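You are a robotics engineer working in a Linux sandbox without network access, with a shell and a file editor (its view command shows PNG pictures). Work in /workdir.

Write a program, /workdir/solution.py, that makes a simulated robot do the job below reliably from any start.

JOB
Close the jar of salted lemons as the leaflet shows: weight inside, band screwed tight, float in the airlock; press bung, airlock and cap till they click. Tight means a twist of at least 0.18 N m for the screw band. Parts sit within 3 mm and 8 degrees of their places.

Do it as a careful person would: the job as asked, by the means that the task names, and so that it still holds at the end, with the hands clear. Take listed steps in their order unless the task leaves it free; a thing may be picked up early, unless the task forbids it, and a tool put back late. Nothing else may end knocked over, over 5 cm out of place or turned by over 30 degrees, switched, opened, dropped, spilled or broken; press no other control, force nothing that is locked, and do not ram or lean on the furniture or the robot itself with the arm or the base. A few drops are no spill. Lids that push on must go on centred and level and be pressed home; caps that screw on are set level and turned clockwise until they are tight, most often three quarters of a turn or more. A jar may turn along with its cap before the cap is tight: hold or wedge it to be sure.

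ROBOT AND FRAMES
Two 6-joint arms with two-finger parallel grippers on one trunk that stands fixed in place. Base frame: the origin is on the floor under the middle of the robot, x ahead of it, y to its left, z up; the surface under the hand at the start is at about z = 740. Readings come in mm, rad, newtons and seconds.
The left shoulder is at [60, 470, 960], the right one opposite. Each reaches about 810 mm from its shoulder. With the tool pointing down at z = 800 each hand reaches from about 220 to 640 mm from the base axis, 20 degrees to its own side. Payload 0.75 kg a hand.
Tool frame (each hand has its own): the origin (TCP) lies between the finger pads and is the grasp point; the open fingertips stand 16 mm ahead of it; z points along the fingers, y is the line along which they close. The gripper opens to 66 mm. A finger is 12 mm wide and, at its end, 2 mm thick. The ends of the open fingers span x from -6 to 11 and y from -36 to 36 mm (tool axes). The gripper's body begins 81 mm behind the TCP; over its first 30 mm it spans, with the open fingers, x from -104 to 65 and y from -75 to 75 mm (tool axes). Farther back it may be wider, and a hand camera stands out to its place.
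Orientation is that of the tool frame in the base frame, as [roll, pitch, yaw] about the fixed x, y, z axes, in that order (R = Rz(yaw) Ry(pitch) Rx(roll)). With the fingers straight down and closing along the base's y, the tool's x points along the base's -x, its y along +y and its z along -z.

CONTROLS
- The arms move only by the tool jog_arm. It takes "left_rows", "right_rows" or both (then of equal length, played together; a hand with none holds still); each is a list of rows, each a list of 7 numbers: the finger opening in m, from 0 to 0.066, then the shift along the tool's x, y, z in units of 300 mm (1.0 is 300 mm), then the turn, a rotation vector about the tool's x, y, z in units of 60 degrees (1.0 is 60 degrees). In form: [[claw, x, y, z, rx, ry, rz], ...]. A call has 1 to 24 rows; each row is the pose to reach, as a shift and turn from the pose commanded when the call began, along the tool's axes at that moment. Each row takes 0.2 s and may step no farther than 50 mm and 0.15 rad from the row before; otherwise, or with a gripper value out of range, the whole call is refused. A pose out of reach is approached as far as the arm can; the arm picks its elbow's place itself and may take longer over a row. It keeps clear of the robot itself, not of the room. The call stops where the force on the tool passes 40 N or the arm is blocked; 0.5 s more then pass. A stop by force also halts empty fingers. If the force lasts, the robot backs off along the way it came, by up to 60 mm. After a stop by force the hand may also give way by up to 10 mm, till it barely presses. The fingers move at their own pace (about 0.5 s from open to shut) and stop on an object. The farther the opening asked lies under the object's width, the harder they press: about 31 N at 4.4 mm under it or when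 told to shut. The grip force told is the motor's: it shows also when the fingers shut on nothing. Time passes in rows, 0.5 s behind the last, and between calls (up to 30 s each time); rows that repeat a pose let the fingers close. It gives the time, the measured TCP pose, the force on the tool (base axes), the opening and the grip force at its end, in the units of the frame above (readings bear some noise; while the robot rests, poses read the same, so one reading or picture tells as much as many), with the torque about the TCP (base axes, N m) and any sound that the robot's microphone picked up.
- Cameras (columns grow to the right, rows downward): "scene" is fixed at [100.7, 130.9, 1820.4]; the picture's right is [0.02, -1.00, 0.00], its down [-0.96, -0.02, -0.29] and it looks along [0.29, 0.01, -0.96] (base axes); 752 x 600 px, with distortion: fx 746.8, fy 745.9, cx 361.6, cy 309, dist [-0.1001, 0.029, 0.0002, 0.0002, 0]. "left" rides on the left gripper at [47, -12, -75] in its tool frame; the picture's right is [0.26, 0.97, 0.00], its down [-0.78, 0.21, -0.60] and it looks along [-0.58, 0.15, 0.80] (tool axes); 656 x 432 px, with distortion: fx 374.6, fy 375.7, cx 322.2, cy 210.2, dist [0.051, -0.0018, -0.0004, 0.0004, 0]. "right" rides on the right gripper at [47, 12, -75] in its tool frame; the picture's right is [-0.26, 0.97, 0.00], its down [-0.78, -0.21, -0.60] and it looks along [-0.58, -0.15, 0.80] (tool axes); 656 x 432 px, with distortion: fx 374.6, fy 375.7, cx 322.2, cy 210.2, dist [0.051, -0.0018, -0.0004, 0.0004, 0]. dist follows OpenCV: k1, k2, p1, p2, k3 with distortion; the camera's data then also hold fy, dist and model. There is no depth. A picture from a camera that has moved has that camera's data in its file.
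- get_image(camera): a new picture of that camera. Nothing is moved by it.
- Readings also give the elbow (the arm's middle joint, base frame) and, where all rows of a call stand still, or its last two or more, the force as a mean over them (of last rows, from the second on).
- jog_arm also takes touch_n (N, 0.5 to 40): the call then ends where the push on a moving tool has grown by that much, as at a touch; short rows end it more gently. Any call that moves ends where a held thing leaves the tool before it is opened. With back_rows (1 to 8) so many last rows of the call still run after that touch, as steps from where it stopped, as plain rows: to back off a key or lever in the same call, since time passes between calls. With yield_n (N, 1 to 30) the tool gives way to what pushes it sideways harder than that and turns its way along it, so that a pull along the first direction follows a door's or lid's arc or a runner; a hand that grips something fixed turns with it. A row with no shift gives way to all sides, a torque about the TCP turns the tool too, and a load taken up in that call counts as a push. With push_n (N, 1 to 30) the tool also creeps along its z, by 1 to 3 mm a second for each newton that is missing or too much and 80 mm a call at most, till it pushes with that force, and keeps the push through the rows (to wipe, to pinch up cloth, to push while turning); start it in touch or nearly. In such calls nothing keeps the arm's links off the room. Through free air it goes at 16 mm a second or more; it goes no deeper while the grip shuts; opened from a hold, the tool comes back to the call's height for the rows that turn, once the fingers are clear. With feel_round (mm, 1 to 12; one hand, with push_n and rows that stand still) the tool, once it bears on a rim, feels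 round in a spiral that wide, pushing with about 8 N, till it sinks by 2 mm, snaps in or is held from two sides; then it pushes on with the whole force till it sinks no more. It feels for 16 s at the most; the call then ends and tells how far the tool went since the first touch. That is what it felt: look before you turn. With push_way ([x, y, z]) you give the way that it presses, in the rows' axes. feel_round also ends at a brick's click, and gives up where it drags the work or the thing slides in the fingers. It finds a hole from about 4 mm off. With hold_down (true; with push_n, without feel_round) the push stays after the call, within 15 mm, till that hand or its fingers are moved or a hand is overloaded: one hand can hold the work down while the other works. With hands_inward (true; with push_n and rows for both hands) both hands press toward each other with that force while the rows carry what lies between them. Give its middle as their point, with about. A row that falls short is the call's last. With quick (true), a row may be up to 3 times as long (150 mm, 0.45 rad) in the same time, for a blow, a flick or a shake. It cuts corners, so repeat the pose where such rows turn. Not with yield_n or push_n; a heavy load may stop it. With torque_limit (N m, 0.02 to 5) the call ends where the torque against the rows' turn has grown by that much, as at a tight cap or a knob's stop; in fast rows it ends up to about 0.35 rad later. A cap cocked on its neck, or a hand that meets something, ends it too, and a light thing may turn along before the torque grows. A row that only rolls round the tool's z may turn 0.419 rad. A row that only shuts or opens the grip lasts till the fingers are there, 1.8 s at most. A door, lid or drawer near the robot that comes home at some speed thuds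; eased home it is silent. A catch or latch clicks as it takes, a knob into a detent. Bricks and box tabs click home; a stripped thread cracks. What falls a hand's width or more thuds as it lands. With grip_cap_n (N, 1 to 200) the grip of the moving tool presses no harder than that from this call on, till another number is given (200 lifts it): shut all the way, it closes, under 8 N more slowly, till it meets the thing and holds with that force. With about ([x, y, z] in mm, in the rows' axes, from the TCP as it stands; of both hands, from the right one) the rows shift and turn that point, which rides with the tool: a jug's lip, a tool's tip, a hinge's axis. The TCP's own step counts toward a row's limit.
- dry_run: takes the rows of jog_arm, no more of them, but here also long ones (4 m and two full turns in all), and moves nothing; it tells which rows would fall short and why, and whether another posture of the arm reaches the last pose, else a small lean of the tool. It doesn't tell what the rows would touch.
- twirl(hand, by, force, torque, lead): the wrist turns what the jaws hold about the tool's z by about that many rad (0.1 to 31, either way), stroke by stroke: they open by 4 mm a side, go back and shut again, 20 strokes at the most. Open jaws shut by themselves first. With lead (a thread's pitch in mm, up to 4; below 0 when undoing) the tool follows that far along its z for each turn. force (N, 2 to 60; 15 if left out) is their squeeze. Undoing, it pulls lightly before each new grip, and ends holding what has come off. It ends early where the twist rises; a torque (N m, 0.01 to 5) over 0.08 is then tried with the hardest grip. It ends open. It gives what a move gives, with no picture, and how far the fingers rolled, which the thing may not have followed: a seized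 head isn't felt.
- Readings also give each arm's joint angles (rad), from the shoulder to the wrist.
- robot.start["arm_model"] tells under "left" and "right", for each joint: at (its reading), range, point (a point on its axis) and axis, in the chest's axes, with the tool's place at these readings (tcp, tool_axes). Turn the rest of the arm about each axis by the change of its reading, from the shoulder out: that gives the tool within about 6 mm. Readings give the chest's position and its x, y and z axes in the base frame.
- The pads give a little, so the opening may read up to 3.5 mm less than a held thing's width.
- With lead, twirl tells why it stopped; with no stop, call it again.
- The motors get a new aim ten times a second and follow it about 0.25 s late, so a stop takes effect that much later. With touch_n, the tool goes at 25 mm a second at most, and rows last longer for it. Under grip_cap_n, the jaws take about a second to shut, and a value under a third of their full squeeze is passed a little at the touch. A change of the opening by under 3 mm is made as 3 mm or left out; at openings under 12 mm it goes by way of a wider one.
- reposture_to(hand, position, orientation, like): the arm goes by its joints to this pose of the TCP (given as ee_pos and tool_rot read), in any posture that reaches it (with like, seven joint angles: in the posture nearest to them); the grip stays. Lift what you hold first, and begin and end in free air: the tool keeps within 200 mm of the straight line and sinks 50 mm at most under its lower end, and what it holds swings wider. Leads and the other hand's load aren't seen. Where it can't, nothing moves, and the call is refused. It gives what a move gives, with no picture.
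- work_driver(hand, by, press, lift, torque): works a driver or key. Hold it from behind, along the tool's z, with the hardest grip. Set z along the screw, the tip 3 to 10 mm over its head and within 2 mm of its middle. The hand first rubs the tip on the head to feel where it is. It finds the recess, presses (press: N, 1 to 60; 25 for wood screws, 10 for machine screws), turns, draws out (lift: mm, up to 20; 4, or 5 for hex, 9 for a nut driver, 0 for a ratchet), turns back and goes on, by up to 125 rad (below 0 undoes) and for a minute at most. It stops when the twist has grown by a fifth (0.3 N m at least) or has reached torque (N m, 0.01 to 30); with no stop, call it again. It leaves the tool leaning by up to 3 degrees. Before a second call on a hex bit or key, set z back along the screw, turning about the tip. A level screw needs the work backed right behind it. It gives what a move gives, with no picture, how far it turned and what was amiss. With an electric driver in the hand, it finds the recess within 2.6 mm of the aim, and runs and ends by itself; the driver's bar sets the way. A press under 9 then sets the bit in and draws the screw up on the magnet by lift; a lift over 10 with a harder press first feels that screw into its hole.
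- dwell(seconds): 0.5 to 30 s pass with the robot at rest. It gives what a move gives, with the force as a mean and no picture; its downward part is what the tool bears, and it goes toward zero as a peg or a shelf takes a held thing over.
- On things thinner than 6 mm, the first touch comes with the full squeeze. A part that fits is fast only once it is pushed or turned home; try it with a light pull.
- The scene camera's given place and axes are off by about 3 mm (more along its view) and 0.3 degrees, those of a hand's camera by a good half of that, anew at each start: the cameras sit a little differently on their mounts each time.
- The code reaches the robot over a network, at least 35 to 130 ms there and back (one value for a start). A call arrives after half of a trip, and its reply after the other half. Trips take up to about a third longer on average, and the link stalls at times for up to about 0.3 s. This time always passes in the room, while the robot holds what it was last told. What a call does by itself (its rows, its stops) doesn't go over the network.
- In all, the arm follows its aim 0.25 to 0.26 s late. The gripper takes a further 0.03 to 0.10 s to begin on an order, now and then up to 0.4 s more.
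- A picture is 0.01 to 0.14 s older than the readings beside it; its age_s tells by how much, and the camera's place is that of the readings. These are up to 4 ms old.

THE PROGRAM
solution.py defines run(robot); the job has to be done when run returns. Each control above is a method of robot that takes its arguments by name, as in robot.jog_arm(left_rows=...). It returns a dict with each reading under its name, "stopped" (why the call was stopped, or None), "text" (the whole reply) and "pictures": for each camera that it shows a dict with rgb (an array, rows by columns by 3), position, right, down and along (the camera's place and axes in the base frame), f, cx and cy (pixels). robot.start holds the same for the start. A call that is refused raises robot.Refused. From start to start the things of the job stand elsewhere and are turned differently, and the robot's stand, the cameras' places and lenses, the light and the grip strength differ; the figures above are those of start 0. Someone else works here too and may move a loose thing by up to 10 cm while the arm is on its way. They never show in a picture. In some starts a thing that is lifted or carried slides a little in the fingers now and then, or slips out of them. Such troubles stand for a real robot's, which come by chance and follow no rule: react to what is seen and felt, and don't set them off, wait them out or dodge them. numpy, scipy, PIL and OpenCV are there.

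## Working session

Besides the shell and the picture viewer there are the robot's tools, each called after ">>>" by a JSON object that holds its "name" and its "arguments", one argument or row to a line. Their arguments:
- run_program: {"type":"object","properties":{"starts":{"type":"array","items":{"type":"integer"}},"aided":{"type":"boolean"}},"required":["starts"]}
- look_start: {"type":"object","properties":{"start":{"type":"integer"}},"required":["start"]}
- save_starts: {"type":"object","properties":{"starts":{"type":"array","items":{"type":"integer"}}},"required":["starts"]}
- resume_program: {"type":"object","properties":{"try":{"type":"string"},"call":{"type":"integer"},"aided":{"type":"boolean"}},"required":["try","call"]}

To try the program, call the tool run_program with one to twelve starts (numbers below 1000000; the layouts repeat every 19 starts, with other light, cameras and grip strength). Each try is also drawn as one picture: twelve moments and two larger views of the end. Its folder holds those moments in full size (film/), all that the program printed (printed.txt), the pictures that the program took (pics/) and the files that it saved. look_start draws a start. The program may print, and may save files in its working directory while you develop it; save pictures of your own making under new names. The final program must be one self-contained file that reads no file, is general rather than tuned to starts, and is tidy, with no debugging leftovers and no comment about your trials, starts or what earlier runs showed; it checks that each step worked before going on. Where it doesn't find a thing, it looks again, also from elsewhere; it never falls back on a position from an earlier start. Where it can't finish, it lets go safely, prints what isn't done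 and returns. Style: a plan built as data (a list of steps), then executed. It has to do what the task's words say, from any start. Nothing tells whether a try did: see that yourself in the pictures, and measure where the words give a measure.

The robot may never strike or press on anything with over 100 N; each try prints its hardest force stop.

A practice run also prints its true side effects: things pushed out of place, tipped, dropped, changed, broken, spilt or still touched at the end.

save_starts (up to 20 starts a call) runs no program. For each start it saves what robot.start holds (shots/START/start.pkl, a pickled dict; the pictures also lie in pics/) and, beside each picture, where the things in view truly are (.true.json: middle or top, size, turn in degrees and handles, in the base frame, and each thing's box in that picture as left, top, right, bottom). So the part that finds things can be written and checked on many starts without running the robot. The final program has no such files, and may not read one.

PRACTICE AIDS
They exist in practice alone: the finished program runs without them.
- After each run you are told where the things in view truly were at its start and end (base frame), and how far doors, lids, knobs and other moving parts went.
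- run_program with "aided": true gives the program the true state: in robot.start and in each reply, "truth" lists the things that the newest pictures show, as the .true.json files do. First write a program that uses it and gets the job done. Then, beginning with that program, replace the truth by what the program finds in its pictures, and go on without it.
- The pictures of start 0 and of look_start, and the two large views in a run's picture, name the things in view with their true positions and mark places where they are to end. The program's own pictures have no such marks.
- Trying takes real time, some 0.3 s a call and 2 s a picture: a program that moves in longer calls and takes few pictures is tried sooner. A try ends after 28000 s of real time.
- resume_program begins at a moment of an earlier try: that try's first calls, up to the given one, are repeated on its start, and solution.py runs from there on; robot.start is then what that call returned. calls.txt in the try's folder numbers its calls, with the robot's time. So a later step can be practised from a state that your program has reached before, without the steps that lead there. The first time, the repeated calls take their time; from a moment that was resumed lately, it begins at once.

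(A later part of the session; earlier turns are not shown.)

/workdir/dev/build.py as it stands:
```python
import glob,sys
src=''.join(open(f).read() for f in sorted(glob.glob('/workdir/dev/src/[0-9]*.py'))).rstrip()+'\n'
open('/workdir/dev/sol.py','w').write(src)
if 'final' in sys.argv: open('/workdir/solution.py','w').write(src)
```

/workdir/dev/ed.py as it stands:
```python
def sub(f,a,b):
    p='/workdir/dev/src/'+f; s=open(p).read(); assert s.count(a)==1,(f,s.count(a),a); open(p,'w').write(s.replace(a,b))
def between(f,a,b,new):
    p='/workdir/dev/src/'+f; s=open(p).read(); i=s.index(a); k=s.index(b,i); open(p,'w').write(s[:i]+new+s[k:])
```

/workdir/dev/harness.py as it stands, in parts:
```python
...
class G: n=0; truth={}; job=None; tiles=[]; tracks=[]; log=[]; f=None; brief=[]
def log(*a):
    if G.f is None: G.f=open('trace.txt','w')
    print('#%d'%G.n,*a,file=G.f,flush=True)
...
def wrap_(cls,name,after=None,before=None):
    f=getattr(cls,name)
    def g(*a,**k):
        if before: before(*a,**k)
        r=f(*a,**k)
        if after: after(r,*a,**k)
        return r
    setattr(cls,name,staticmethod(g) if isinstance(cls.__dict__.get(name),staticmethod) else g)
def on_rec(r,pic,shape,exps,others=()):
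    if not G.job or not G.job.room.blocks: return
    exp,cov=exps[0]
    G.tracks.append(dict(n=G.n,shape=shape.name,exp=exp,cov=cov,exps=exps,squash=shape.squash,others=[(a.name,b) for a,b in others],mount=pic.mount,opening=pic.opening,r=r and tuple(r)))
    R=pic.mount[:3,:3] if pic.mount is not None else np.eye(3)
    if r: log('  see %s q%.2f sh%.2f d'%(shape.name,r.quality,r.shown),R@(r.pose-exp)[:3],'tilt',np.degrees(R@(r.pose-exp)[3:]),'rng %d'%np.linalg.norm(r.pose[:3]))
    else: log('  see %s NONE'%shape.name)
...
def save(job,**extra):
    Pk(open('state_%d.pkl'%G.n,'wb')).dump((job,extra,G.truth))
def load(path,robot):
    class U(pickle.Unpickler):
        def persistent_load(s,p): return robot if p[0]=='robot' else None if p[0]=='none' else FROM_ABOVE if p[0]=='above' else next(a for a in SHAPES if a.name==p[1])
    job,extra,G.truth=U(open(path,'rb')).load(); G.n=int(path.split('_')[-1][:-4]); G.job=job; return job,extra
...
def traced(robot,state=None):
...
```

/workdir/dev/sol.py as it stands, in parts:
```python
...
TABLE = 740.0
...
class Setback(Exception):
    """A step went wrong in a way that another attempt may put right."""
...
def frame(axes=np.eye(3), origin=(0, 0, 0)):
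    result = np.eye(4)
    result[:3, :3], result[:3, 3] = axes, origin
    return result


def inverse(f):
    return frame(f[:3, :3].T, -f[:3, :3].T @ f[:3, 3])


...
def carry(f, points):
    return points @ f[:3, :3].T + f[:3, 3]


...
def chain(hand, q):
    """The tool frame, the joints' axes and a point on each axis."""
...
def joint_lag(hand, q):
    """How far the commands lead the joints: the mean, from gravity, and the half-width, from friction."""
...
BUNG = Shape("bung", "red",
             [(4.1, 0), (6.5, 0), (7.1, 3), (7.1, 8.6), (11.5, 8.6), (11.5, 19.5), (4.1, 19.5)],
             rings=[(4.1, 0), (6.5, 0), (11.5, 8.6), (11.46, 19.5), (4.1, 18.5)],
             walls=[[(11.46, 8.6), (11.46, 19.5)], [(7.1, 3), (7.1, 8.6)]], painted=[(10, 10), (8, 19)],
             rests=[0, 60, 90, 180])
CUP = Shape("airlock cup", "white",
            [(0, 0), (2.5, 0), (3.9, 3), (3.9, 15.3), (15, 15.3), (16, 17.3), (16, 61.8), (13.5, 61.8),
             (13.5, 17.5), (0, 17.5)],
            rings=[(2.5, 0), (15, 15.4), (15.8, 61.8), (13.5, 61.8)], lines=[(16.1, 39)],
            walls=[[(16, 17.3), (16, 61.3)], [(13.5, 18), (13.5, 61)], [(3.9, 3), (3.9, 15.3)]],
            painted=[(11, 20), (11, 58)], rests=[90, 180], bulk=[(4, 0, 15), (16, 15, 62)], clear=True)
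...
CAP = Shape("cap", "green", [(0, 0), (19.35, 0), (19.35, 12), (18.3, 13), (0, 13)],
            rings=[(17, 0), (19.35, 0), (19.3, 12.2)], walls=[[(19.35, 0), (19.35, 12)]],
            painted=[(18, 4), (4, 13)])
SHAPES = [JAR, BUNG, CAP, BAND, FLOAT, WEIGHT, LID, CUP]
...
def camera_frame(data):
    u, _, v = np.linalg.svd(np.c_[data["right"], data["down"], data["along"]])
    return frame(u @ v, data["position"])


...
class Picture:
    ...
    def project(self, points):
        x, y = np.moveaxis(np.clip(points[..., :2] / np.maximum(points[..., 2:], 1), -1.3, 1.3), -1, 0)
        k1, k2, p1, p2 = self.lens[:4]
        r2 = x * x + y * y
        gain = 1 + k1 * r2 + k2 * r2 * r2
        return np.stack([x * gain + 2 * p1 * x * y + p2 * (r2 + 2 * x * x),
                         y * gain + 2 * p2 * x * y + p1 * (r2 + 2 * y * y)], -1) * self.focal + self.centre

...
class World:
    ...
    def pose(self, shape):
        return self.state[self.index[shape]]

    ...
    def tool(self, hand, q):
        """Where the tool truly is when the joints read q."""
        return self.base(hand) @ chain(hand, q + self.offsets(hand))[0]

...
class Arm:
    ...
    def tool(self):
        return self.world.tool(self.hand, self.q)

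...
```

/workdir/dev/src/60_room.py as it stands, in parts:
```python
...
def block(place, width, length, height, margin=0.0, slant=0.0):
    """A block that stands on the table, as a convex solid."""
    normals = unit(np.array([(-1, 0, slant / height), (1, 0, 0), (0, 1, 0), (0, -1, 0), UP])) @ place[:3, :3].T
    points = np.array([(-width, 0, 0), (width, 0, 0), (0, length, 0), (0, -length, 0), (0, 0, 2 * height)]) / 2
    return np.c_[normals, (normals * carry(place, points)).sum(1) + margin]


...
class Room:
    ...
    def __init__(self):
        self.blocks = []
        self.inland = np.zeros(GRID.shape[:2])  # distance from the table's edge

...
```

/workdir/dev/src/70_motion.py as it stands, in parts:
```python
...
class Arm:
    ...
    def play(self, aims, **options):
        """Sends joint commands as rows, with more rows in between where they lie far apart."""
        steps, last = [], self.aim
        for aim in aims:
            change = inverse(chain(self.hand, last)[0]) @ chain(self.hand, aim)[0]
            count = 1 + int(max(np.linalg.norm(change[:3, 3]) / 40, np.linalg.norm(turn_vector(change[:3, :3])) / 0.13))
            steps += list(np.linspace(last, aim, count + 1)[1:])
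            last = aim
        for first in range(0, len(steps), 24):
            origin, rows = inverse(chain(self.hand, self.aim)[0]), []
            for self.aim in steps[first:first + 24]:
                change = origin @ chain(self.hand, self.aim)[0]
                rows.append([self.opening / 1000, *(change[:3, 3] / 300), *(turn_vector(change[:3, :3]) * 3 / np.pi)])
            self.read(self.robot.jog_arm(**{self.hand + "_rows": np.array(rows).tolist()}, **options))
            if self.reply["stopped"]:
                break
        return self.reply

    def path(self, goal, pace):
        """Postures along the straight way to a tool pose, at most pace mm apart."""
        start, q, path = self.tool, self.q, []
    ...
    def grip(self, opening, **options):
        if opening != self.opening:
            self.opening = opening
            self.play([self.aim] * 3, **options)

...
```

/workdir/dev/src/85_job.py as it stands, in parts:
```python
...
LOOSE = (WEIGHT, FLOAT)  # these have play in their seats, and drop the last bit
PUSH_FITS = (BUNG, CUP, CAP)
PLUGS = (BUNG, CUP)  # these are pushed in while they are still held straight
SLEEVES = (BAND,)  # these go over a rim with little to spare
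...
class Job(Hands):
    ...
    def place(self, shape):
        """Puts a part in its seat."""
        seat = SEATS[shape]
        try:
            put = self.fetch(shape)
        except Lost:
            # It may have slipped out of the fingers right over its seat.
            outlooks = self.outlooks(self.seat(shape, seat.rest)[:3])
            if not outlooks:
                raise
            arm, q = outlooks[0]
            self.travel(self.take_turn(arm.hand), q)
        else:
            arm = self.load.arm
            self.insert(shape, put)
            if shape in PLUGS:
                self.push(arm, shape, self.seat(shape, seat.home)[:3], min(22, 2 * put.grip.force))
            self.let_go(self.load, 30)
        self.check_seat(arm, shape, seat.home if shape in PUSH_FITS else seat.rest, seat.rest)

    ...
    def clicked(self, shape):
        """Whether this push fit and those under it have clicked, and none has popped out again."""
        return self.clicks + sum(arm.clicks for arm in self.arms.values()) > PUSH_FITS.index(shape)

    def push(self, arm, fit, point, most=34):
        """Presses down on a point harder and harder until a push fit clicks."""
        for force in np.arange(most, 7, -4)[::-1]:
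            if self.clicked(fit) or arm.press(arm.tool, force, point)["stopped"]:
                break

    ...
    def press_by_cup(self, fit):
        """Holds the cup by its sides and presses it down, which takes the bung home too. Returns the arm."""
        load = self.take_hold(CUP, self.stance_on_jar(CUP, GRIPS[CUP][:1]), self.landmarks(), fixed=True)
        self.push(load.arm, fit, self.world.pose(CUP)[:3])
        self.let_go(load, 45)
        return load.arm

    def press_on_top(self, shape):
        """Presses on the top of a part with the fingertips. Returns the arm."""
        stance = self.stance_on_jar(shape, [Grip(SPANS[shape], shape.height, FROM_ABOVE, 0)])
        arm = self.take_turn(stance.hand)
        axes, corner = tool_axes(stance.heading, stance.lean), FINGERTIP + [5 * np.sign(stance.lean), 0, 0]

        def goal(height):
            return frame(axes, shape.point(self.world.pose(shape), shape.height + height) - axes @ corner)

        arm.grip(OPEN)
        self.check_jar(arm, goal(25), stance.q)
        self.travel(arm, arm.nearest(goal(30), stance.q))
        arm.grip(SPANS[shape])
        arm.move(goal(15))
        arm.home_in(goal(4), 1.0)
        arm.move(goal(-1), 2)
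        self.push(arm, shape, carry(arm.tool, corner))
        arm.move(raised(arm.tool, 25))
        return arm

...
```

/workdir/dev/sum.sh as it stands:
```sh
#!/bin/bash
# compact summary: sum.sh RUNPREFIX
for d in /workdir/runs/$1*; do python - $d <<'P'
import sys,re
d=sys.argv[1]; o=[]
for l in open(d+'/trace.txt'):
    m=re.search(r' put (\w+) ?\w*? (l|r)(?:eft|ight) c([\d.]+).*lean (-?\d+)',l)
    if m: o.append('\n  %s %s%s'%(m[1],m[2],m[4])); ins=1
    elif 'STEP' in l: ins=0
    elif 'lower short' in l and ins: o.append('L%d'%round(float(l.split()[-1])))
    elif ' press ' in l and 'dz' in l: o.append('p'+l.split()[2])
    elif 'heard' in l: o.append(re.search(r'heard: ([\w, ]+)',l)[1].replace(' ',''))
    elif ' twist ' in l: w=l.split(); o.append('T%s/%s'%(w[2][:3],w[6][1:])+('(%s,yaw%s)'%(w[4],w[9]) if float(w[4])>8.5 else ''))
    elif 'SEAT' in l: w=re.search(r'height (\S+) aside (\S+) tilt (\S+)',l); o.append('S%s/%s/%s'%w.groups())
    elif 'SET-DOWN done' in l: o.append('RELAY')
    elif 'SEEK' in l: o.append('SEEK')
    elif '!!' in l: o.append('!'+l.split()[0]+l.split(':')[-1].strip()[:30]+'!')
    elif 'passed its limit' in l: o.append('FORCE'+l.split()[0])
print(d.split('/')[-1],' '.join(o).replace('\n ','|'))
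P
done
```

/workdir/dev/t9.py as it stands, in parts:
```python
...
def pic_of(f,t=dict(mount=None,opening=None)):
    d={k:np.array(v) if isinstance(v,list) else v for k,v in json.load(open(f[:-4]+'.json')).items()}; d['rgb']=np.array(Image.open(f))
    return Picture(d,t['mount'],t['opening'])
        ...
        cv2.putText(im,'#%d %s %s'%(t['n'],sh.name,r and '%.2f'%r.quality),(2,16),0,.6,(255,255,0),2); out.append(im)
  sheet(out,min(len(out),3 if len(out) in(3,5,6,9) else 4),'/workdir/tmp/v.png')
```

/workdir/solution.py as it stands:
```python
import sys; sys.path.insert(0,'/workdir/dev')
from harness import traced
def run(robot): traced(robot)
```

>>> {"name": "run_program", "arguments": {
  "starts": [70,71,72,73,76,78],
  "aided": true
}}

```text
start 70: the program ran to its end; ended at 514 s after 436 calls; force stops 0; side effects: none; picture: runs/051_start70/film.png
truly, at the start (base frame, mm): lemon jar middle [347.0, -138.0, 807.0], turned 97.0 degrees; brown weight middle [357.0, 158.0, 751.0], turned -62.0 degrees; white jar lid middle [452.0, -181.0, 750.0], turned -22.0 degrees; orange float middle [370.0, -40.0, 756.0], turned 70.0 degrees; screw band middle [290.0, -257.0, 749.0], turned 173.0 degrees; red bung middle [304.0, 13.0, 750.0], turned 150.0 degrees; airlock cup middle [408.0, 53.0, 756.0], turned -99.0 degrees; green airlock cap middle [473.0, -264.0, 746.0], turned 143.0 degrees; leaflet middle [600.0, 79.0, 873.0], turned -91.0 degrees; airlock drainer middle [430.0, 280.0, 754.0], turned -90.0 degrees; pot of basil middle [595.0, -500.0, 865.0], turned -70.0 degrees
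truly, at the end (base frame, mm): lemon jar middle [348.0, -140.0, 807.0], turned 88.0 degrees; brown weight middle [347.0, -142.0, 855.0], turned 164.0 degrees; white jar lid middle [347.0, -140.0, 879.0], turned 20.0 degrees; orange float middle [347.0, -141.0, 926.0], turned 170.0 degrees; screw band middle [348.0, -140.0, 872.0], turned 5.0 degrees; red bung middle [347.0, -140.0, 890.0], turned 146.0 degrees; airlock cup middle [347.0, -140.0, 915.0], turned 128.0 degrees; green airlock cap middle [347.0, -140.0, 943.0], turned 173.0 degrees; airlock drainer middle [430.0, 280.0, 754.0], turned -90.0 degrees; green pizza box lid flap middle [230.0, -695.0, 741.0], turned to 0.0 degrees (shut 90.0, open 0.0); pot of basil middle [595.0, -500.0, 865.0], turned -70.0 degrees; salt mill middle [640.0, 370.0, 830.0], turned -90.0 degrees
truly, parts that move: green pizza box lid flap turns from 90 (shut) to 0 (open) degrees: 0 at the start, 0 to 0 on the way, 0 at the end

start 71: the program ran to its end; ended at 561 s after 449 calls; force stops 1, the hardest at 40 N; side effects: none; picture: runs/051_start71/film.png
truly, at the start (base frame, mm): lemon jar middle [440.0, 91.0, 807.0], turned 85.0 degrees; brown weight middle [560.0, 385.0, 751.0], turned 68.0 degrees; white jar lid middle [387.0, -209.0, 750.0], turned -179.0 degrees; orange float middle [448.0, -139.0, 756.0], turned 133.0 degrees; screw band middle [322.0, 53.0, 749.0], turned 4.0 degrees; red bung middle [313.0, 134.0, 750.0], turned 173.0 degrees; airlock cup middle [440.0, 262.0, 756.0], turned -100.0 degrees; green airlock cap middle [323.0, -32.0, 746.0], turned 53.0 degrees; airlock drainer middle [422.0, 348.0, 754.0], turned -100.0 degrees; leaflet middle [620.0, 122.0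, 873.0], turned -90.0 degrees; salt mill middle [640.0, 420.0, 830.0], turned -90.0 degrees
truly, at the end (base frame, mm): lemon jar middle [435.0, 86.0, 807.0], turned 77.0 degrees; brown weight middle [436.0, 86.0, 855.0], turned 140.0 degrees; white jar lid middle [436.0, 86.0, 879.0], turned -77.0 degrees; orange float middle [438.0, 86.0, 926.0], turned -129.0 degrees; screw band middle [435.0, 86.0, 872.0], turned 121.0 degrees; red bung middle [436.0, 86.0, 890.0], turned 178.0 degrees; airlock cup middle [436.0, 86.0, 915.0], turned -168.0 degrees; green airlock cap middle [436.0, 86.0, 943.0], turned 74.0 degrees; airlock drainer middle [422.0, 351.0, 754.0], turned -99.0 degrees; green pizza box lid flap middle [230.0, -645.0, 741.0], turned to 0.0 degrees (shut 90.0, open 0.0); pot of basil middle [595.0, -450.0, 865.0], turned -70.0 degrees; green pizza box lid middle [230.0, -742.0, 741.0], turned to 0.0 degrees (shut 90.0, open 0.0); green pizza box right lid wing middle [322.0, -739.0, 741.0], turned to 0.0 degrees (shut 90.0, open 0.0); salt mill middle [640.0, 420.0, 830.0], turned -90.0 degrees
truly, parts that move: green pizza box lid flap turns from 90 (shut) to 0 (open) degrees: 0 at the start, 0 to 0 on the way, 0 at the end; green pizza box right lid wing turns from 90 (shut) to 0 (open) degrees: 0 at the start, 0 to 0 on the way, 0 at the end; green pizza box lid turns from 90 (shut) to 0 (open) degrees: 0 at the start, 0 to 0 on the way, 0 at the end
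#426 press the cap: the cap hasn't clicked

start 72: the program ran to its end; ended at 720 s after 580 calls; force stops 0; side effects: none; picture: runs/051_start72/film.png
truly, at the start (base frame, mm): lemon jar middle [299.0, -50.0, 807.0], turned -23.0 degrees; brown weight middle [259.0, 83.0, 751.0], turned 142.0 degrees; white jar lid middle [267.0, -190.0, 750.0], turned 10.0 degrees; orange float middle [418.0, 10.0, 756.0], turned 153.0 degrees; screw band middle [302.0, -353.0, 749.0], turned -161.0 degrees; red bung middle [344.0, 234.0, 750.0], turned 7.0 degrees; airlock cup middle [371.0, 159.0, 756.0], turned 151.0 degrees; green airlock cap middle [257.0, -275.0, 746.0], turned -1.0 degrees; airlock drainer middle [430.0, 187.0, 754.0], turned -91.0 degrees; leaflet middle [599.0, -54.0, 873.0], turned -85.0 degrees; pot of basil middle [595.0, -600.0, 865.0], turned -70.0 degrees
truly, at the end (base frame, mm): lemon jar middle [300.0, -52.0, 807.0], turned -42.0 degrees; white jar lid middle [300.0, -52.0, 879.0], turned 10.0 degrees; screw band middle [300.0, -52.0, 872.0], turned 20.0 degrees; red bung middle [300.0, -52.0, 890.0], turned 11.0 degrees; airlock cup middle [300.0, -52.0, 915.0], turned 40.0 degrees; pot of basil middle [595.0, -600.0, 865.0], turned -70.0 degrees
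#441 place the airlock cup: the airlock cup doesn't go in

start 73: the program ran to its end; ended at 589 s after 474 calls; force stops 1, the hardest at 40 N; side effects: none; picture: runs/051_start73/film.png
truly, at the start (base frame, mm): lemon jar middle [410.0, 60.0, 807.0], turned -90.0 degrees; brown weight middle [285.0, 270.0, 751.0], turned 34.0 degrees; white jar lid middle [393.0, -54.0, 750.0], turned 171.0 degrees; orange float middle [330.0, 69.0, 756.0], turned -176.0 degrees; screw band middle [383.0, -136.0, 749.0], turned 176.0 degrees; red bung middle [473.0, 142.0, 750.0], turned -12.0 degrees; airlock cup middle [388.0, 189.0, 756.0], turned -9.0 degrees; green airlock cap middle [342.0, -254.0, 746.0], turned 48.0 degrees; airlock drainer middle [430.0, 280.0, 754.0], turned -90.0 degrees; leaflet middle [610.0, -5.0, 873.0], turned -90.0 degrees
truly, at the end (base frame, mm): lemon jar middle [410.0, 62.0, 807.0], turned -95.0 degrees; brown weight middle [410.0, 64.0, 855.0], turned 120.0 degrees; white jar lid middle [410.0, 63.0, 879.0], turned 89.0 degrees; orange float middle [409.0, 65.0, 926.0], turned 127.0 degrees; screw band middle [410.0, 62.0, 872.0], turned 121.0 degrees; red bung middle [410.0, 63.0, 890.0], turned 20.0 degrees; airlock cup middle [410.0, 63.0, 915.0], turned -170.0 degrees; green airlock cap middle [410.0, 63.0, 943.0], turned 167.0 degrees; airlock drainer middle [430.0, 280.0, 754.0], turned -90.0 degrees; green pizza box lid flap middle [230.0, -695.0, 741.0], turned to 0.0 degrees (shut 90.0, open 0.0); pot of basil middle [595.0, -500.0, 865.0], turned -70.0 degrees
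truly, parts that move: green pizza box lid flap turns from 90 (shut) to 0 (open) degrees: 0 at the start, 0 to 0 on the way, 0 at the end
#446 press the cap: the cap hasn't clicked

start 76: the program ran to its end; ended at 548 s after 460 calls; force stops 0; side effects: none; picture: runs/051_start76/film.png
truly, at the start (base frame, mm): lemon jar middle [362.0, 116.0, 807.0], turned 114.0 degrees; brown weight middle [334.0, 221.0, 751.0], turned -61.0 degrees; white jar lid middle [593.0, -178.0, 750.0], turned -172.0 degrees; orange float middle [489.0, -132.0, 756.0], turned -92.0 degrees; screw band middle [405.0, -97.0, 749.0], turned -28.0 degrees; red bung middle [519.0, 441.0, 750.0], turned -35.0 degrees; airlock cup middle [471.0, 447.0, 756.0], turned 145.0 degrees; green airlock cap middle [318.0, -52.0, 746.0], turned -94.0 degrees; leaflet middle [632.0, 134.0, 873.0], turned -91.0 degrees; airlock drainer middle [480.0, 330.0, 754.0], turned -90.0 degrees
truly, at the end (base frame, mm): lemon jar middle [362.0, 115.0, 807.0], turned 113.0 degrees; white jar lid middle [362.0, 115.0, 879.0], turned -123.0 degrees; orange float middle [363.0, 116.0, 926.0], turned -9.0 degrees; screw band middle [362.0, 115.0, 872.0], turned -108.0 degrees; red bung middle [362.0, 115.0, 890.0], turned -86.0 degrees; airlock cup middle [362.0, 115.0, 915.0], turned 24.0 degrees; green airlock cap middle [362.0, 115.0, 943.0], turned -84.0 degrees; green pizza box lid flap middle [280.0, -645.0, 741.0], turned to 0.0 degrees (shut 90.0, open 0.0); airlock drainer middle [480.0, 330.0, 754.0], turned -90.0 degrees; green pizza box lid middle [280.0, -742.0, 741.0], turned to 0.0 degrees (shut 90.0, open 0.0); green pizza box right lid wing middle [372.0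, -739.0, 741.0], turned to 0.0 degrees (shut 90.0, open 0.0)
truly, parts that move: green pizza box lid flap turns from 90 (shut) to 0 (open) degrees: 0 at the start, 0 to 0 on the way, 0 at the end; green pizza box lid turns from 90 (shut) to 0 (open) degrees: 0 at the start, 0 to 0 on the way, 0 at the end; green pizza box right lid wing turns from 90 (shut) to 0 (open) degrees: 0 at the start, 0 to 0 on the way, 0 at the end
#301 place the airlock cup: the airlock cup isn't where it was

start 78: the program ran to its end; ended at 584 s after 491 calls; force stops 0; side effects: none; picture: runs/051_start78/film.png
truly, at the start (base frame, mm): lemon jar middle [421.0, 216.0, 807.0], turned -27.0 degrees; brown weight middle [457.0, -101.0, 751.0], turned -26.0 degrees; white jar lid middle [473.0, 4.0, 750.0], turned 45.0 degrees; orange float middle [520.0, -64.0, 756.0], turned 57.0 degrees; screw band middle [385.0, -306.0, 749.0], turned 113.0 degrees; red bung middle [509.0, 330.0, 750.0], turned -126.0 degrees; airlock cup middle [501.0, 89.0, 756.0], turned -96.0 degrees; green airlock cap middle [519.0, -287.0, 746.0], turned -125.0 degrees; airlock drainer middle [530.0, 230.0, 754.0], turned -90.0 degrees; leaflet middle [678.0, -7.0, 873.0], turned -90.0 degrees; salt mill middle [740.0, 320.0, 830.0], turned -90.0 degrees
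truly, at the end (base frame, mm): lemon jar middle [420.0, 215.0, 807.0], turned -38.0 degrees; brown weight middle [417.0, 216.0, 855.0], turned -145.0 degrees; white jar lid middle [419.0, 215.0, 879.0], turned 170.0 degrees; orange float middle [417.0, 216.0, 926.0], turned 46.0 degrees; screw band middle [420.0, 215.0, 872.0], turned -136.0 degrees; red bung middle [419.0, 215.0, 890.0], turned -103.0 degrees; airlock cup middle [419.0, 215.0, 915.0], turned 57.0 degrees; green airlock cap middle [419.0, 215.0, 943.0], turned -75.0 degrees; green pizza box lid flap middle [330.0, -745.0, 741.0], turned to 0.0 degrees (shut 90.0, open 0.0); airlock drainer middle [530.0, 230.0, 754.0], turned -90.0 degrees
truly, parts that move: green pizza box lid flap turns from 90 (shut) to 0 (open) degrees: 0 at the start, 0 to 0 on the way, 0 at the end
```

```bash
cd /workdir && dev/sum.sh 051
```

```text
051_start70 | weight l-40 L-9 S105.9/1.3/0.7 | lid r-8 L1 S129.6/1.1/0.4 | band r1 L0 L1 S128.9/0.2/0.4 T5.8/.16 T3.7/.68(9.61,yaw96.0) T0.3/.64(9.95,yaw88.0) S122.5/0.5/0.2 | bung r16 L1 L0 p8 p12 S140.0/0.8/0.6 p10 p14 p18 p22 snap p26 S138.3/0.7/0.6 | airlock r-60 L1 L0 p10 p14 snap p18 S143.8/0.8/0.2 | float r17 L1 S168.4/1.2/4.2 | cap r8 L1 S195.5/0.7/0.9 p10 snap p14 S194.7/0.2/1.4
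051_start71 | weight l-23 L-1 S105.8/0.6/0.3 | lid r-39 L2 S129.7/0.6/0.4 | band l-8 L-2 L1 S128.3/0.6/0.3 T5.8/.10 T4.1/.44(9.95,yaw77.0) T0.1/.41(10.11,yaw77.0) S122.7/0.7/0.5 | bung l10 L1 L1 p8 p12 S139.7/0.5/0.4 p10 p14 p18 p22 snap p26 S138.7/0.6/0.5 | airlock l-80 L-5 L0 p10 p14 snap p18 S143.3/1.2/0.2 | float r50 L-1 S168.4/2.0/0.4 | cap l16 L0 S196.4/1.4/1.0 p10 snap,pop p14 p18 p22 p26 p30 FORCE#422 p34 S195.5/0.3/1.6 !#426the cap hasn't clicked! p10 p14 snap p18 S194.2/0.3/0.6
051_start72 | weight l-16 L1 S106.6/0.3/0.5 | lid r-8 L0 S129.0/0.1/0.9 | band r-7 L4 L0 L1 S128.1/0.2/0.7 T5.7/.12 T4.1/.55(9.94,yaw-35.0) T0.3/.57(10.28,yaw-42.0) S122.3/1.0/0.7 | bung l16 L-3 L0 p8 p12 S140.4/0.3/0.3 p10 p14 p18 p22 snap p26 S138.7/0.6/0.5 | airlock l-90 L23 L22 L22 L22 L23 L24 RELAY !#441the airlock cup doesn't go in! | airlock l-71 L0 L-1 p10 p14 snap p18 S143.6/0.8/0.4 | float r21 L0 S166.8/1.0/2.5 | cap r0 L-1 S195.2/1.8/1.5 p10 snap p14 S193.8/1.5/1.8
051_start73 | weight l-7 L0 S105.6/0.9/0.6 | lid r-24 L2 S130.4/1.3/0.1 | band r-23 L6 L1 L1 S128.6/0.8/0.7 T5.8/.10 T3.9/.41(9.75,yaw-93.0) T0.1/.71(9.87,yaw-95.0) S122.6/1.0/0.2 | bung l17 L-3 L0 p8 p12 S139.4/1.1/0.2 p10 p14 p18 snap p22 S138.6/1.1/0.4 | airlock l-91 L0 L-1 p10 p14 snap p18 S143.4/0.2/0.5 | float l33 L1 S167.5/1.0/0.3 | cap r31 L1 S196.5/0.2/0.7 p10 snap,pop p14 p18 p22 p26 p30 FORCE#442 p34 S196.2/0.5/0.7 !#446the cap hasn't clicked! p10 p14 p18 snap p22 S194.8/0.3/0.3
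051_start76 | weight l-8 L1 S105.5/0.1/0.6 | lid r-31 L2 S128.3/0.2/0.5 | band l-30 L-1 L1 S128.8/0.2/0.1 T5.7/.11 T3.7/.46(9.53,yaw114.0) T0.1/.53(9.68,yaw114.0) S122.7/0.7/0.3 | bung l8 L-1 L0 p8 p12 S140.1/1.0/0.2 p10 p14 p18 p22 snap p26 S138.8/0.5/0.3 !#301the airlock cup isn't where it! SEEK | airlock l-61 L-3 L0 p10 p14 snap p18 S142.9/0.7/0.4 | float r44 L-1 S168.9/1.5/1.5 | cap l15 L-2 S196.8/0.6/0.7 p10 snap p14 S194.1/0.7/0.8
051_start78 | weight l-40 L-1 S106.4/1.0/0.5 | lid l-24 L1 S129.7/0.1/0.4 RELAY | band l-13 L0 L2 S129.1/0.3/0.3 T5.8/.15 T3.9/.71(9.73,yaw-34.0) T0.1/.76(9.84,yaw-38.0) S122.7/0.6/0.5 | bung l8 L-4 L0 p8 p12 S139.8/0.8/0.7 p10 p14 p18 p22 snap p26 S138.4/0.5/0.2 | airlock l-90 L6 L1 L0 p10 p14 snap p18 S143.2/0.1/0.3 | float l47 L-1 S167.7/2.1/2.1 RELAY | cap l16 L0 S195.4/0.6/0.3 p10 snap p14 S193.6/0.5/0.7
```

```bash
cd /workdir && sed -n '/STEP place airlock cup/,/SET-DOWN/p' runs/051_start72/trace.txt | cut -c1-170 | head -56
```

```text
#313 STEP place airlock cup
#313  take airlock cup left c2.7 w32 lean -90 head 160 open 41 q[ 0.9  0.5  2.  -0.5  0.4 -0.9]
#314   travel right gap 41 [ 0.2 -0.5  2.1 -0.   1.5 -0.1]
#317   travel left gap 25 [ 0.9  0.4  2.  -0.4  0.5 -1. ]
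#318     move z43.9 off [-0.2  0.6 -0.4] F [ 0.9 -1.3  6. ]
#319   see airlock cup q0.41 sh0.59 d [0.9 0.4 1. ] tilt [-0.   0.1  0.8] rng 126
#320     move z39.8 off [-0.3 -0.4 -0.4] F [-5.9  5.8  4.1]
#321   see airlock cup q0.39 sh0.62 d [0.1 0.  0.4] tilt [-0.  -0.1 -0. ] rng 122
#322     move z36.7 off [ 0.3 -0.2  0.2] F [ 0.7 -1.9  5.1]
#323     move z15.6 off [-0.5  1.  -0.3] F [-1.6  0.4  5.3]
#324     move z11.6 off [ 0.9 -0.5  0.4] F [-7.1  5.8  4.3]
#324     lower short 0.4
#325   grip width 30.8
#326     move z46.8 off [-0.2 -0.5 -0.9] F [-0.3 -0.4 -9.7]
#327   see airlock cup q0.38 sh0.85 d [ 0.7 -0.1 -1.5] tilt [-0.   0.3  0.5] rng 97
#327  put airlock cup left c0.5 w32 lean -90 head 150 open 48 q[ 1.4  0.7  1.8  0.9 -1.2  2.6]
#328     move z65.8 off [ 0.3 -1.1  0.8] F [ 0.5 -1.1 -8.8]
#329 reposture_to REFUSED it found no way there; nothing moved
#329 reposture_to REFUSED it found no way there; nothing moved
#330 reposture_to REFUSED it found no way there; nothing moved
#332 reposture_to REFUSED it found no way there; nothing moved
#334   travel left gap 26 [ 1.4  0.6  1.8  1.  -1.1  2.5]
#335     move z216.3 off [-0.3  0.   0.5] F [ 0.3 -2.5  5.2]
#336   see band q0.64 sh0.76 d [2.3 1.6 1.9] tilt [-0.   0.3  0.5] rng 155
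#336   see bung q0.78 sh0.92 d [0.1 0.3 0.6] tilt [-0.   0.   0.2] rng 141
#337     move z212.0 off [-0.2 -0.1 -1.1] F [0.2 2.1 4.8]
#338   see band q0.66 sh0.73 d [ 0.3  0.  -0.3] tilt [-0.   0.3  0.5] rng 151
#338   see bung q0.81 sh0.90 d [-0.3  0.1  0.4] tilt [-0.  -0.1  0.1] rng 138
#339     move z230.9 off [-0.6 -0.  -2.9] F [  0.7 -10.5  -9.5]
#340   travel left gap 29 [ 1.4  0.6  1.8  1.  -1.1  2.5]
#341     move z209.1 off [ 0.3 -0.8  0.1] F [-1.5  7.2  4.1]
#342 EVENT jog_arm  ["left hand out of reach, approached as far as the arm can: row 1 (row 1: the arm would meet the robot's body; short by 5.0 mm and 0.0 rad)"]
#342     move z197.1 off [ 0.4 -0.7 10.6] F [-0.9  5.4  5. ]
#343   see band q0.66 sh0.66 d [ 0.4 -0.  -0.1] tilt [-0.   0.2  0.4] rng 147
#343   see bung q0.80 sh0.91 d [-0.3  0.1  0.4] tilt [-0.  -0.1  0.1] rng 134
#343   see airlock cup q0.32 sh0.86 d [-0.6  0.2 -0.8] tilt [-0.  -0.3  0.3] rng 97
#344 EVENT jog_arm  ["left hand out of reach, approached as far as the arm can: row 2 (row 2: the arm would meet the robot's body; short by 10.0 mm and 0.017 rad)"]
#344     move z192.7 off [-0.5 -0.5 14.4] F [-0.7  6.8  3.1]
#345     move z192.7 off [-0.5 -0.7 13.7] F [-0.9  1.9  2.4]
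#346     move z192.7 off [ 0.  -0.7 13.2] F [-0.3  3.2  3.1]
#347     move z192.7 off [ 0.1 -0.7 13.2] F [0.3 3.  4.2]
#348     move z192.7 off [ 0.1 -0.6 13. ] F [-0.4  2.   4.1]
#349     move z192.7 off [ 0.1 -0.6 12.9] F [-0.8  2.1  4. ]
#350     move z192.7 off [ 0.2 -0.5 12.8] F [0.3 2.2 3.7]
#351     move z192.7 off [ 0.2 -0.5 12.7] F [ 0.5 -0.2  1.9]
#352     move z192.7 off [ 0.2 -0.5 12.7] F [ 0.5 -0.3  2.1]
#353 EVENT jog_arm  ["left hand out of reach, approached as far as the arm can: row 5 (row 5: the arm would meet the robot's body; short by 5.0 mm and 0.0 rad)"]
#353     move z183.7 off [ 0.3 -0.5 21.4] F [-0.6  3.1  3.5]
#354     move z180.7 off [ 0.6 -0.1 25.8] F [-0.1  6.6  5.4]
#354     lower short 22.8
#355   see airlock cup q0.31 sh0.86 d [-0.  -0.  -0.2] tilt [-0.  0.  0.] rng 97
#356     move z209.8 off [-0.7 -0.4 25.4] F [  1.1 -13.2  -9.2]
#357     move z197.8 off [ 0.3  0.9 24.4] F [-1.2  7.6  4.9]
#358   see band q0.63 sh0.70 d [ 0.   0.2 -0.2] tilt [-0.   0.2  0.1] rng 159
#358   see bung q0.80 sh0.93 d [-0.2  0.1  0.2] tilt [ 0. -0. -0.] rng 145
#358   see airlock cup q0.28 sh0.87 d [-0.1  0.   0. ] tilt [-0.   0.1  0. ] rng 97
```

```bash
cd /workdir && grep -c "out of reach, appr" runs/0*/trace.txt | grep -v ":0"; grep -ho "row [0-9]*: [a-zA-Z' ]*;" runs/0*/trace.txt | sed 's/row [0-9]*: //' | sort | uniq -c; cd dev; python - <<'E'
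from sol import *
import pickle
np.set_printoptions(precision=1,suppress=True)
for e in pickle.load(open('/workdir/runs/051_start72/log.pkl','rb')):
    if e['n'] in (337,340,341,342,344,353,354,356):
        t,ax,pts=chain(e['hand'],e['q']); ta=chain(e['hand'],e['aim'])[0]
        print(e['n'],'tcp',t[:3,3],'aim',ta[:3,3],'z',t[:3,2],'x',t[:3,0],'elbow',pts[2],'wrist',pts[3])
E
```

```text
runs/032_start45/trace.txt:2
runs/051_start72/trace.txt:3
      2 the arm can't take that pose from this posture;
      3 the arm would meet the robot's body;
337 tcp [278.7 -60.6 950.9] aim [277.1 -62.1 957.2] z [ 0.8 -0.6  0. ] x [-0. -0.  1.] elbow [  88.3  249.5 1170.2] wrist [113.6  51.7 946.2]
340 tcp [278.8 -62.6 961.2] aim [278.2 -65.9 970.3] z [ 0.8 -0.6  0. ] x [-0.  0.  1.] elbow [  87.4  253.3 1174.2] wrist [113.3  48.9 956.2]
341 tcp [279.1 -63.8 949.2] aim [278.2 -66.1 958. ] z [ 0.8 -0.6  0. ] x [-0.  0.  1.] elbow [  88.2  246.3 1166.8] wrist [113.3  47.4 943.6]
342 tcp [279.1 -63.7 947.6] aim [278.1 -63.4 943.5] z [ 0.8 -0.6  0. ] x [-0.  0.  1.] elbow [  88.4  245.4 1165.8] wrist [113.4  47.6 941.8]
344 tcp [279.1 -63.7 947.1] aim [280.2 -61.8 932.9] z [ 0.8 -0.6  0. ] x [-0.  0.  1.] elbow [  88.4  245.1 1165.4] wrist [113.4  47.6 941. ]
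353 tcp [279.9 -63.7 945.1] aim [281.5 -65.5 929.4] z [ 0.8 -0.6  0. ] x [-0. -0.  1.] elbow [  88.9  244.9 1165.2] wrist [114.2  47.7 940.5]
354 tcp [280.2 -63.4 946.6] aim [281.5 -66.  927.1] z [ 0.8 -0.6  0. ] x [-0. -0.  1.] elbow [  88.8  245.6 1165.9] wrist [114.3  47.6 941.9]
356 tcp [279.3 -63.3 975.7] aim [281.1 -63.2 968.9] z [ 0.8 -0.6  0. ] x [-0.  0.  1.] elbow [  86.9  260.4 1181.3] wrist [114.1  48.8 970.4]
```

View /workdir/runs/051_start72/film.png

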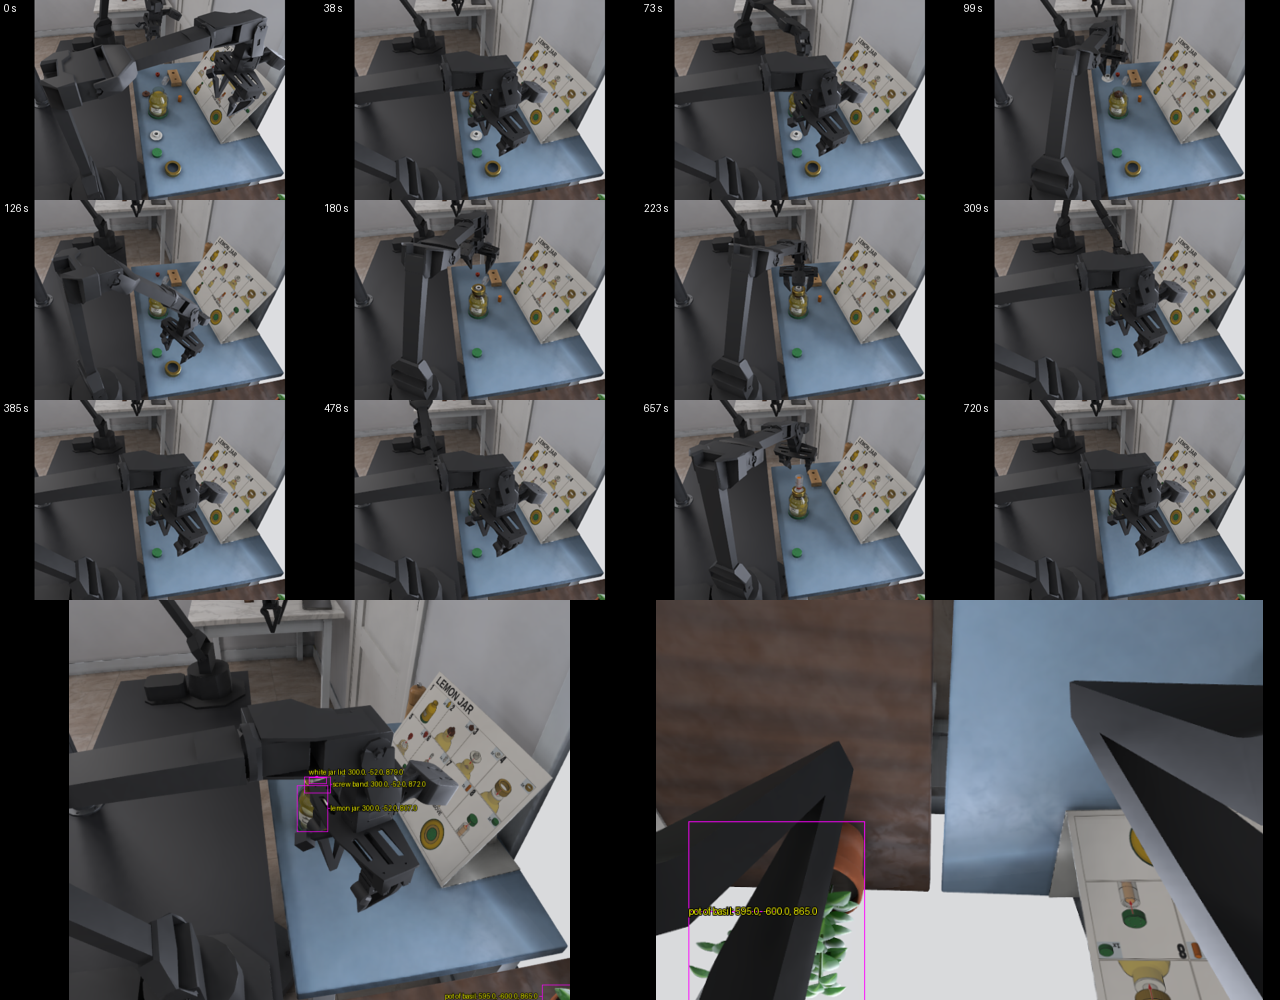

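```bash
cd /workdir/dev && python - <<'E'
from t9 import *
f=sorted(glob.glob('/workdir/runs/051_start72/pics/*scene*.png'))[1]
d={k:np.array(v) if isinstance(v,list) else v for k,v in json.load(open(f[:-4]+'.json')).items()}
pic=pic_of(f); cam=camera_frame(d); im=pic.rgb.copy()
for x in (100,140,160,180,200):
    for y in np.arange(-500,501,50):
        u=pic.project(carry(inverse(cam),np.array([x,y,833.]))); cv2.circle(im,tuple(np.round(u).astype(int)),1,(255,0,0),-1)
    cv2.putText(im,str(x),tuple(np.round(pic.project(carry(inverse(cam),np.array([x,0,833.])))).astype(int)),0,.35,(255,255,0),1)
Image.fromarray(im).save('/workdir/tmp/v.png')
E
```

```text
(no output)
```

View /workdir/tmp/v.png

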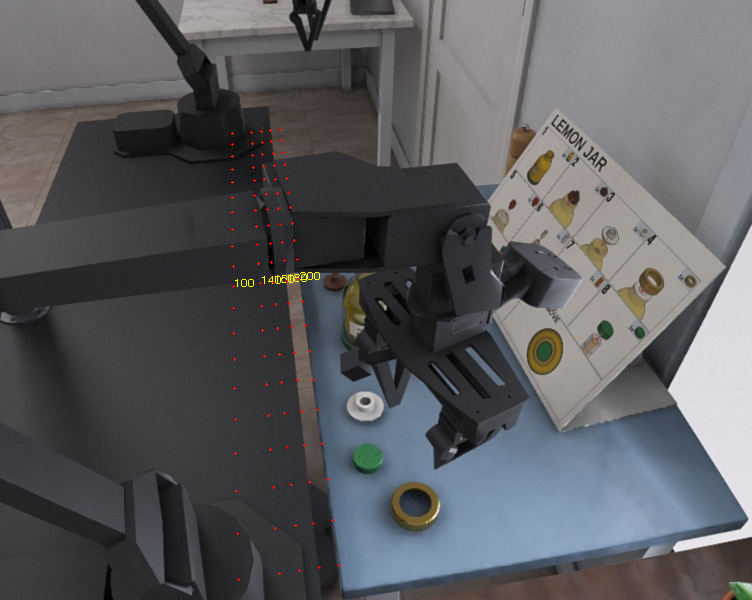

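```bash
cd /workdir/dev && python - <<'E'
from ed import *
sub('60_room.py','''        self.blocks = []
        self.inland''','''        self.blocks = [block(frame(origin=[0, 0, TABLE]), 360, 1400, 95)]  # the robot's own plate
        self.inland''')
sub('70_motion.py','''            if self.reply["stopped"]:
                break
        return self.reply''','''            if self.reply["stopped"]:
                break
            if "out of reach" in self.reply["text"]:
                self.aim = self.q + joint_lag(self.hand, self.q)[0]
                raise Setback("the arm falls short")
        return self.reply''')
sub('85_job.py','''PUSH_FITS = (BUNG, CUP, CAP)
''','''PUSH_FITS = {BUNG: 34, CUP: 30, CAP: 22}  # each with the hardest push that it gets
''')
sub('85_job.py','PUSH_FITS.index(shape)','list(PUSH_FITS).index(shape)')
sub('85_job.py','def push(self, arm, fit, point, most=34):','def push(self, arm, fit, point, most):')
sub('85_job.py','self.push(load.arm, fit, self.world.pose(CUP)[:3])','self.push(load.arm, fit, self.world.pose(CUP)[:3], PUSH_FITS[BUNG])')
sub('85_job.py','self.push(arm, shape, carry(arm.tool, corner))','self.push(arm, shape, carry(arm.tool, corner), PUSH_FITS[shape])')
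sub('85_job.py','min(22, 2 * put.grip.force)','min(PUSH_FITS[shape], 2 * put.grip.force)')
E
sed -i 's/not G.job.room.blocks: return/len(G.job.room.blocks)<2: return/' harness.py; python build.py; grep -n "TRUE-MOVE" ../runs/051_start7[16]/trace.txt | cut -c1-140; grep -n -B12 -A3 "SET-DOWN green\|SET-DOWN cap\|SET-DOWN band" ../runs/051_start78/trace.txt | grep "take\|SET\|STEP" | cut -c1-140
```

```text
../runs/051_start71/trace.txt:159:#207 TRUE-MOVE brown weight [439.0, 89.0, 856.0] -> [435.0, 86.0, 855.0]
../runs/051_start71/trace.txt:160:#207 TRUE-MOVE screw band [439.0, 90.0, 872.0] -> [436.0, 86.0, 872.0]
../runs/051_start71/trace.txt:429:#437 TRUE-MOVE orange float [437.0, 88.0, 926.0] -> [439.0, 84.0, 926.0]
../runs/051_start76/trace.txt:193:#243 TRUE-MOVE airlock cup [471.0, 447.0, 756.0] -> [422.0, 438.0, 756.0]
../runs/051_start76/trace.txt:195:#244 TRUE-MOVE airlock cup [422.0, 438.0, 756.0] -> [395.0, 444.0, 756.0]
100:#115 SET-DOWN band
398:#428 SET-DOWN cap
```

```bash
cd /workdir && sed -n 183,200p runs/051_start76/trace.txt | cut -c1-140; sed -n '/STEP place airlock cup/,/ put /p' runs/051_start71/trace.txt | cut -c1-140
```

```text
#237     move z145.4 off [-0.   1.3 -1.5] F [ 1.4 -0.6 -8.1]
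#238     move z183.9 off [ 0.8 -0.7 -0.4] F [ 1.5 -0.4 -6.9]
#239   travel left gap 30 [0.8 0.6 1.1 0.  1.5 2.7]
#240   see lid q0.75 sh0.33 d [ 0.1 -0.4 -0.7] tilt [ 0.4  0.  -0. ] rng 161
#240   see jar q0.56 sh0.43 d [-0.4 -0.2 -0.4] tilt [0.1 0.5 0. ] rng 222
#240   see band q0.62 sh0.91 d [ 0.5 -0.4 -0.3] tilt [-0.3 -0.1  0. ] rng 167
#240 SEAT band height 122.7 aside 0.7 tilt 0.3 [362.0, 115.0, 872.0]
#240   est-truth jar[ 6.2  2.5 -0.2] bung[ 4.   4.4 -0.2] cap[7.8 2.1 0.4] loat[9.8 3.  0.1]  cup[ 3.6  2.9 -0.1] ight[5.4 2.4 0.6] lid[ 6. 
#240 STEP place bung
#240  take bung left c0.0 w23 lean 8 head 0 open 39 q[0.1 0.6 1.7 0.  0.7 0.1]
#243 TRUE-MOVE airlock cup [471.0, 447.0, 756.0] -> [422.0, 438.0, 756.0]
#243   travel left gap 22 [0.1 0.5 1.7 0.  0.7 0.1]
#244 TRUE-MOVE airlock cup [422.0, 438.0, 756.0] -> [395.0, 444.0, 756.0]
#244     move z31.5 off [-0.3 -0.  -0.8] F [1.8 0.3 4.5]
#245   see bung q0.74 sh1.00 d [2.4 1.  0.7] tilt [-0.  -0.3  0. ] rng 119
#246     move z27.5 off [ 0.2 -0.8  0.5] F [3.1 0.1 4.6]
#247   see bung q0.74 sh1.00 d [0.  0.2 0.4] tilt [ 0.1 -0.  -0. ] rng 117
#248     move z24.5 off [ 0.3  0.5 -0.8] F [ 2.7 -0.7  4.2]
#288 STEP place airlock cup
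#288  take airlock cup left c0.7 w32 lean -80 head 200 open 48 q[ 0.6  0.7  1.5 -0.3  1.2 -2.8]
#291   travel left gap 25 [ 0.6  0.7  1.5 -0.3  1.3 -2.8]
#292     move z43.8 off [-0.5  0.4 -0.3] F [ 0.2 -0.1  4.1]
#293   see airlock cup q0.44 sh1.00 d [ 0.3 -1.5  0.4] tilt [ 0.1 -0.2  0.6] rng 130
#294     move z39.8 off [ 0.4 -0.5 -0.5] F [-9.7  6.6  2.5]
#295   see airlock cup q0.44 sh1.00 d [-0.1 -0.2  0.1] tilt [0.  0.1 0.1] rng 128
#296     move z36.8 off [ 1.5 -0.4  1.5] F [-4.9  3.2  3.8]
#298     move z15.9 off [-0.5  0.6  0.5] F [ 0.4 -0.6  4.9]
#299     move z11.9 off [-0.3  1.1 -0.8] F [-9.1  5.5  5.1]
#299     lower short -0.8
#300   grip width 30.2
#301     move z46.2 off [-0.3 -0.  -0.6] F [ 1.7 -0.5 -7.9]
#302   see airlock cup q0.42 sh0.94 d [-0.2 -0.3  0.2] tilt [0.  0.  0.1] rng 105
#302  put airlock cup left c0.3 w32 lean -80 head 210 open 48 q[ 1.2  0.9  1.2 -1.3  1.6 -1. ]
```

```bash
cd /workdir/dev && cat > slips.py <<'E'
"""dev: lets parts fall at random moments"""
from harness import *
import harness
def slippery(robot,p=0.5,only=None):
    rng=np.random.default_rng(int(robot.start['pictures']['scene']['rgb'].sum())%100000)
    todo={s:int(rng.integers(0,5)) for s in SHAPES[1:] if (rng.random()<p if only is None else s in only)}
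    def tick(arm):
        job=G.job
        if job and job.load and job.load.arm is arm and job.load.shape in todo and not getattr(G,'busy',0):
            sh=job.load.shape; todo[sh]-=1
            if todo[sh]<0:
                del todo[sh]; G.busy=1; w=arm.width
                arm.grip(min(66,w+7)); arm.grip(0.0); G.busy=0
                log('!! DROP:',sh.name[-6:],'z%d'%(arm.tool[2,3]-TABLE))
    wrap_(Arm,'swing_to',lambda r,arm,*a: tick(arm)); wrap_(Arm,'move',lambda r,arm,*a: tick(arm))
    traced(robot)
E
printf "import sys; sys.path.insert(0,'/workdir/dev')\nfrom slips import *\ndef run(robot): slippery(robot)\n" > ../solution.py
```

```text
(no output)
```

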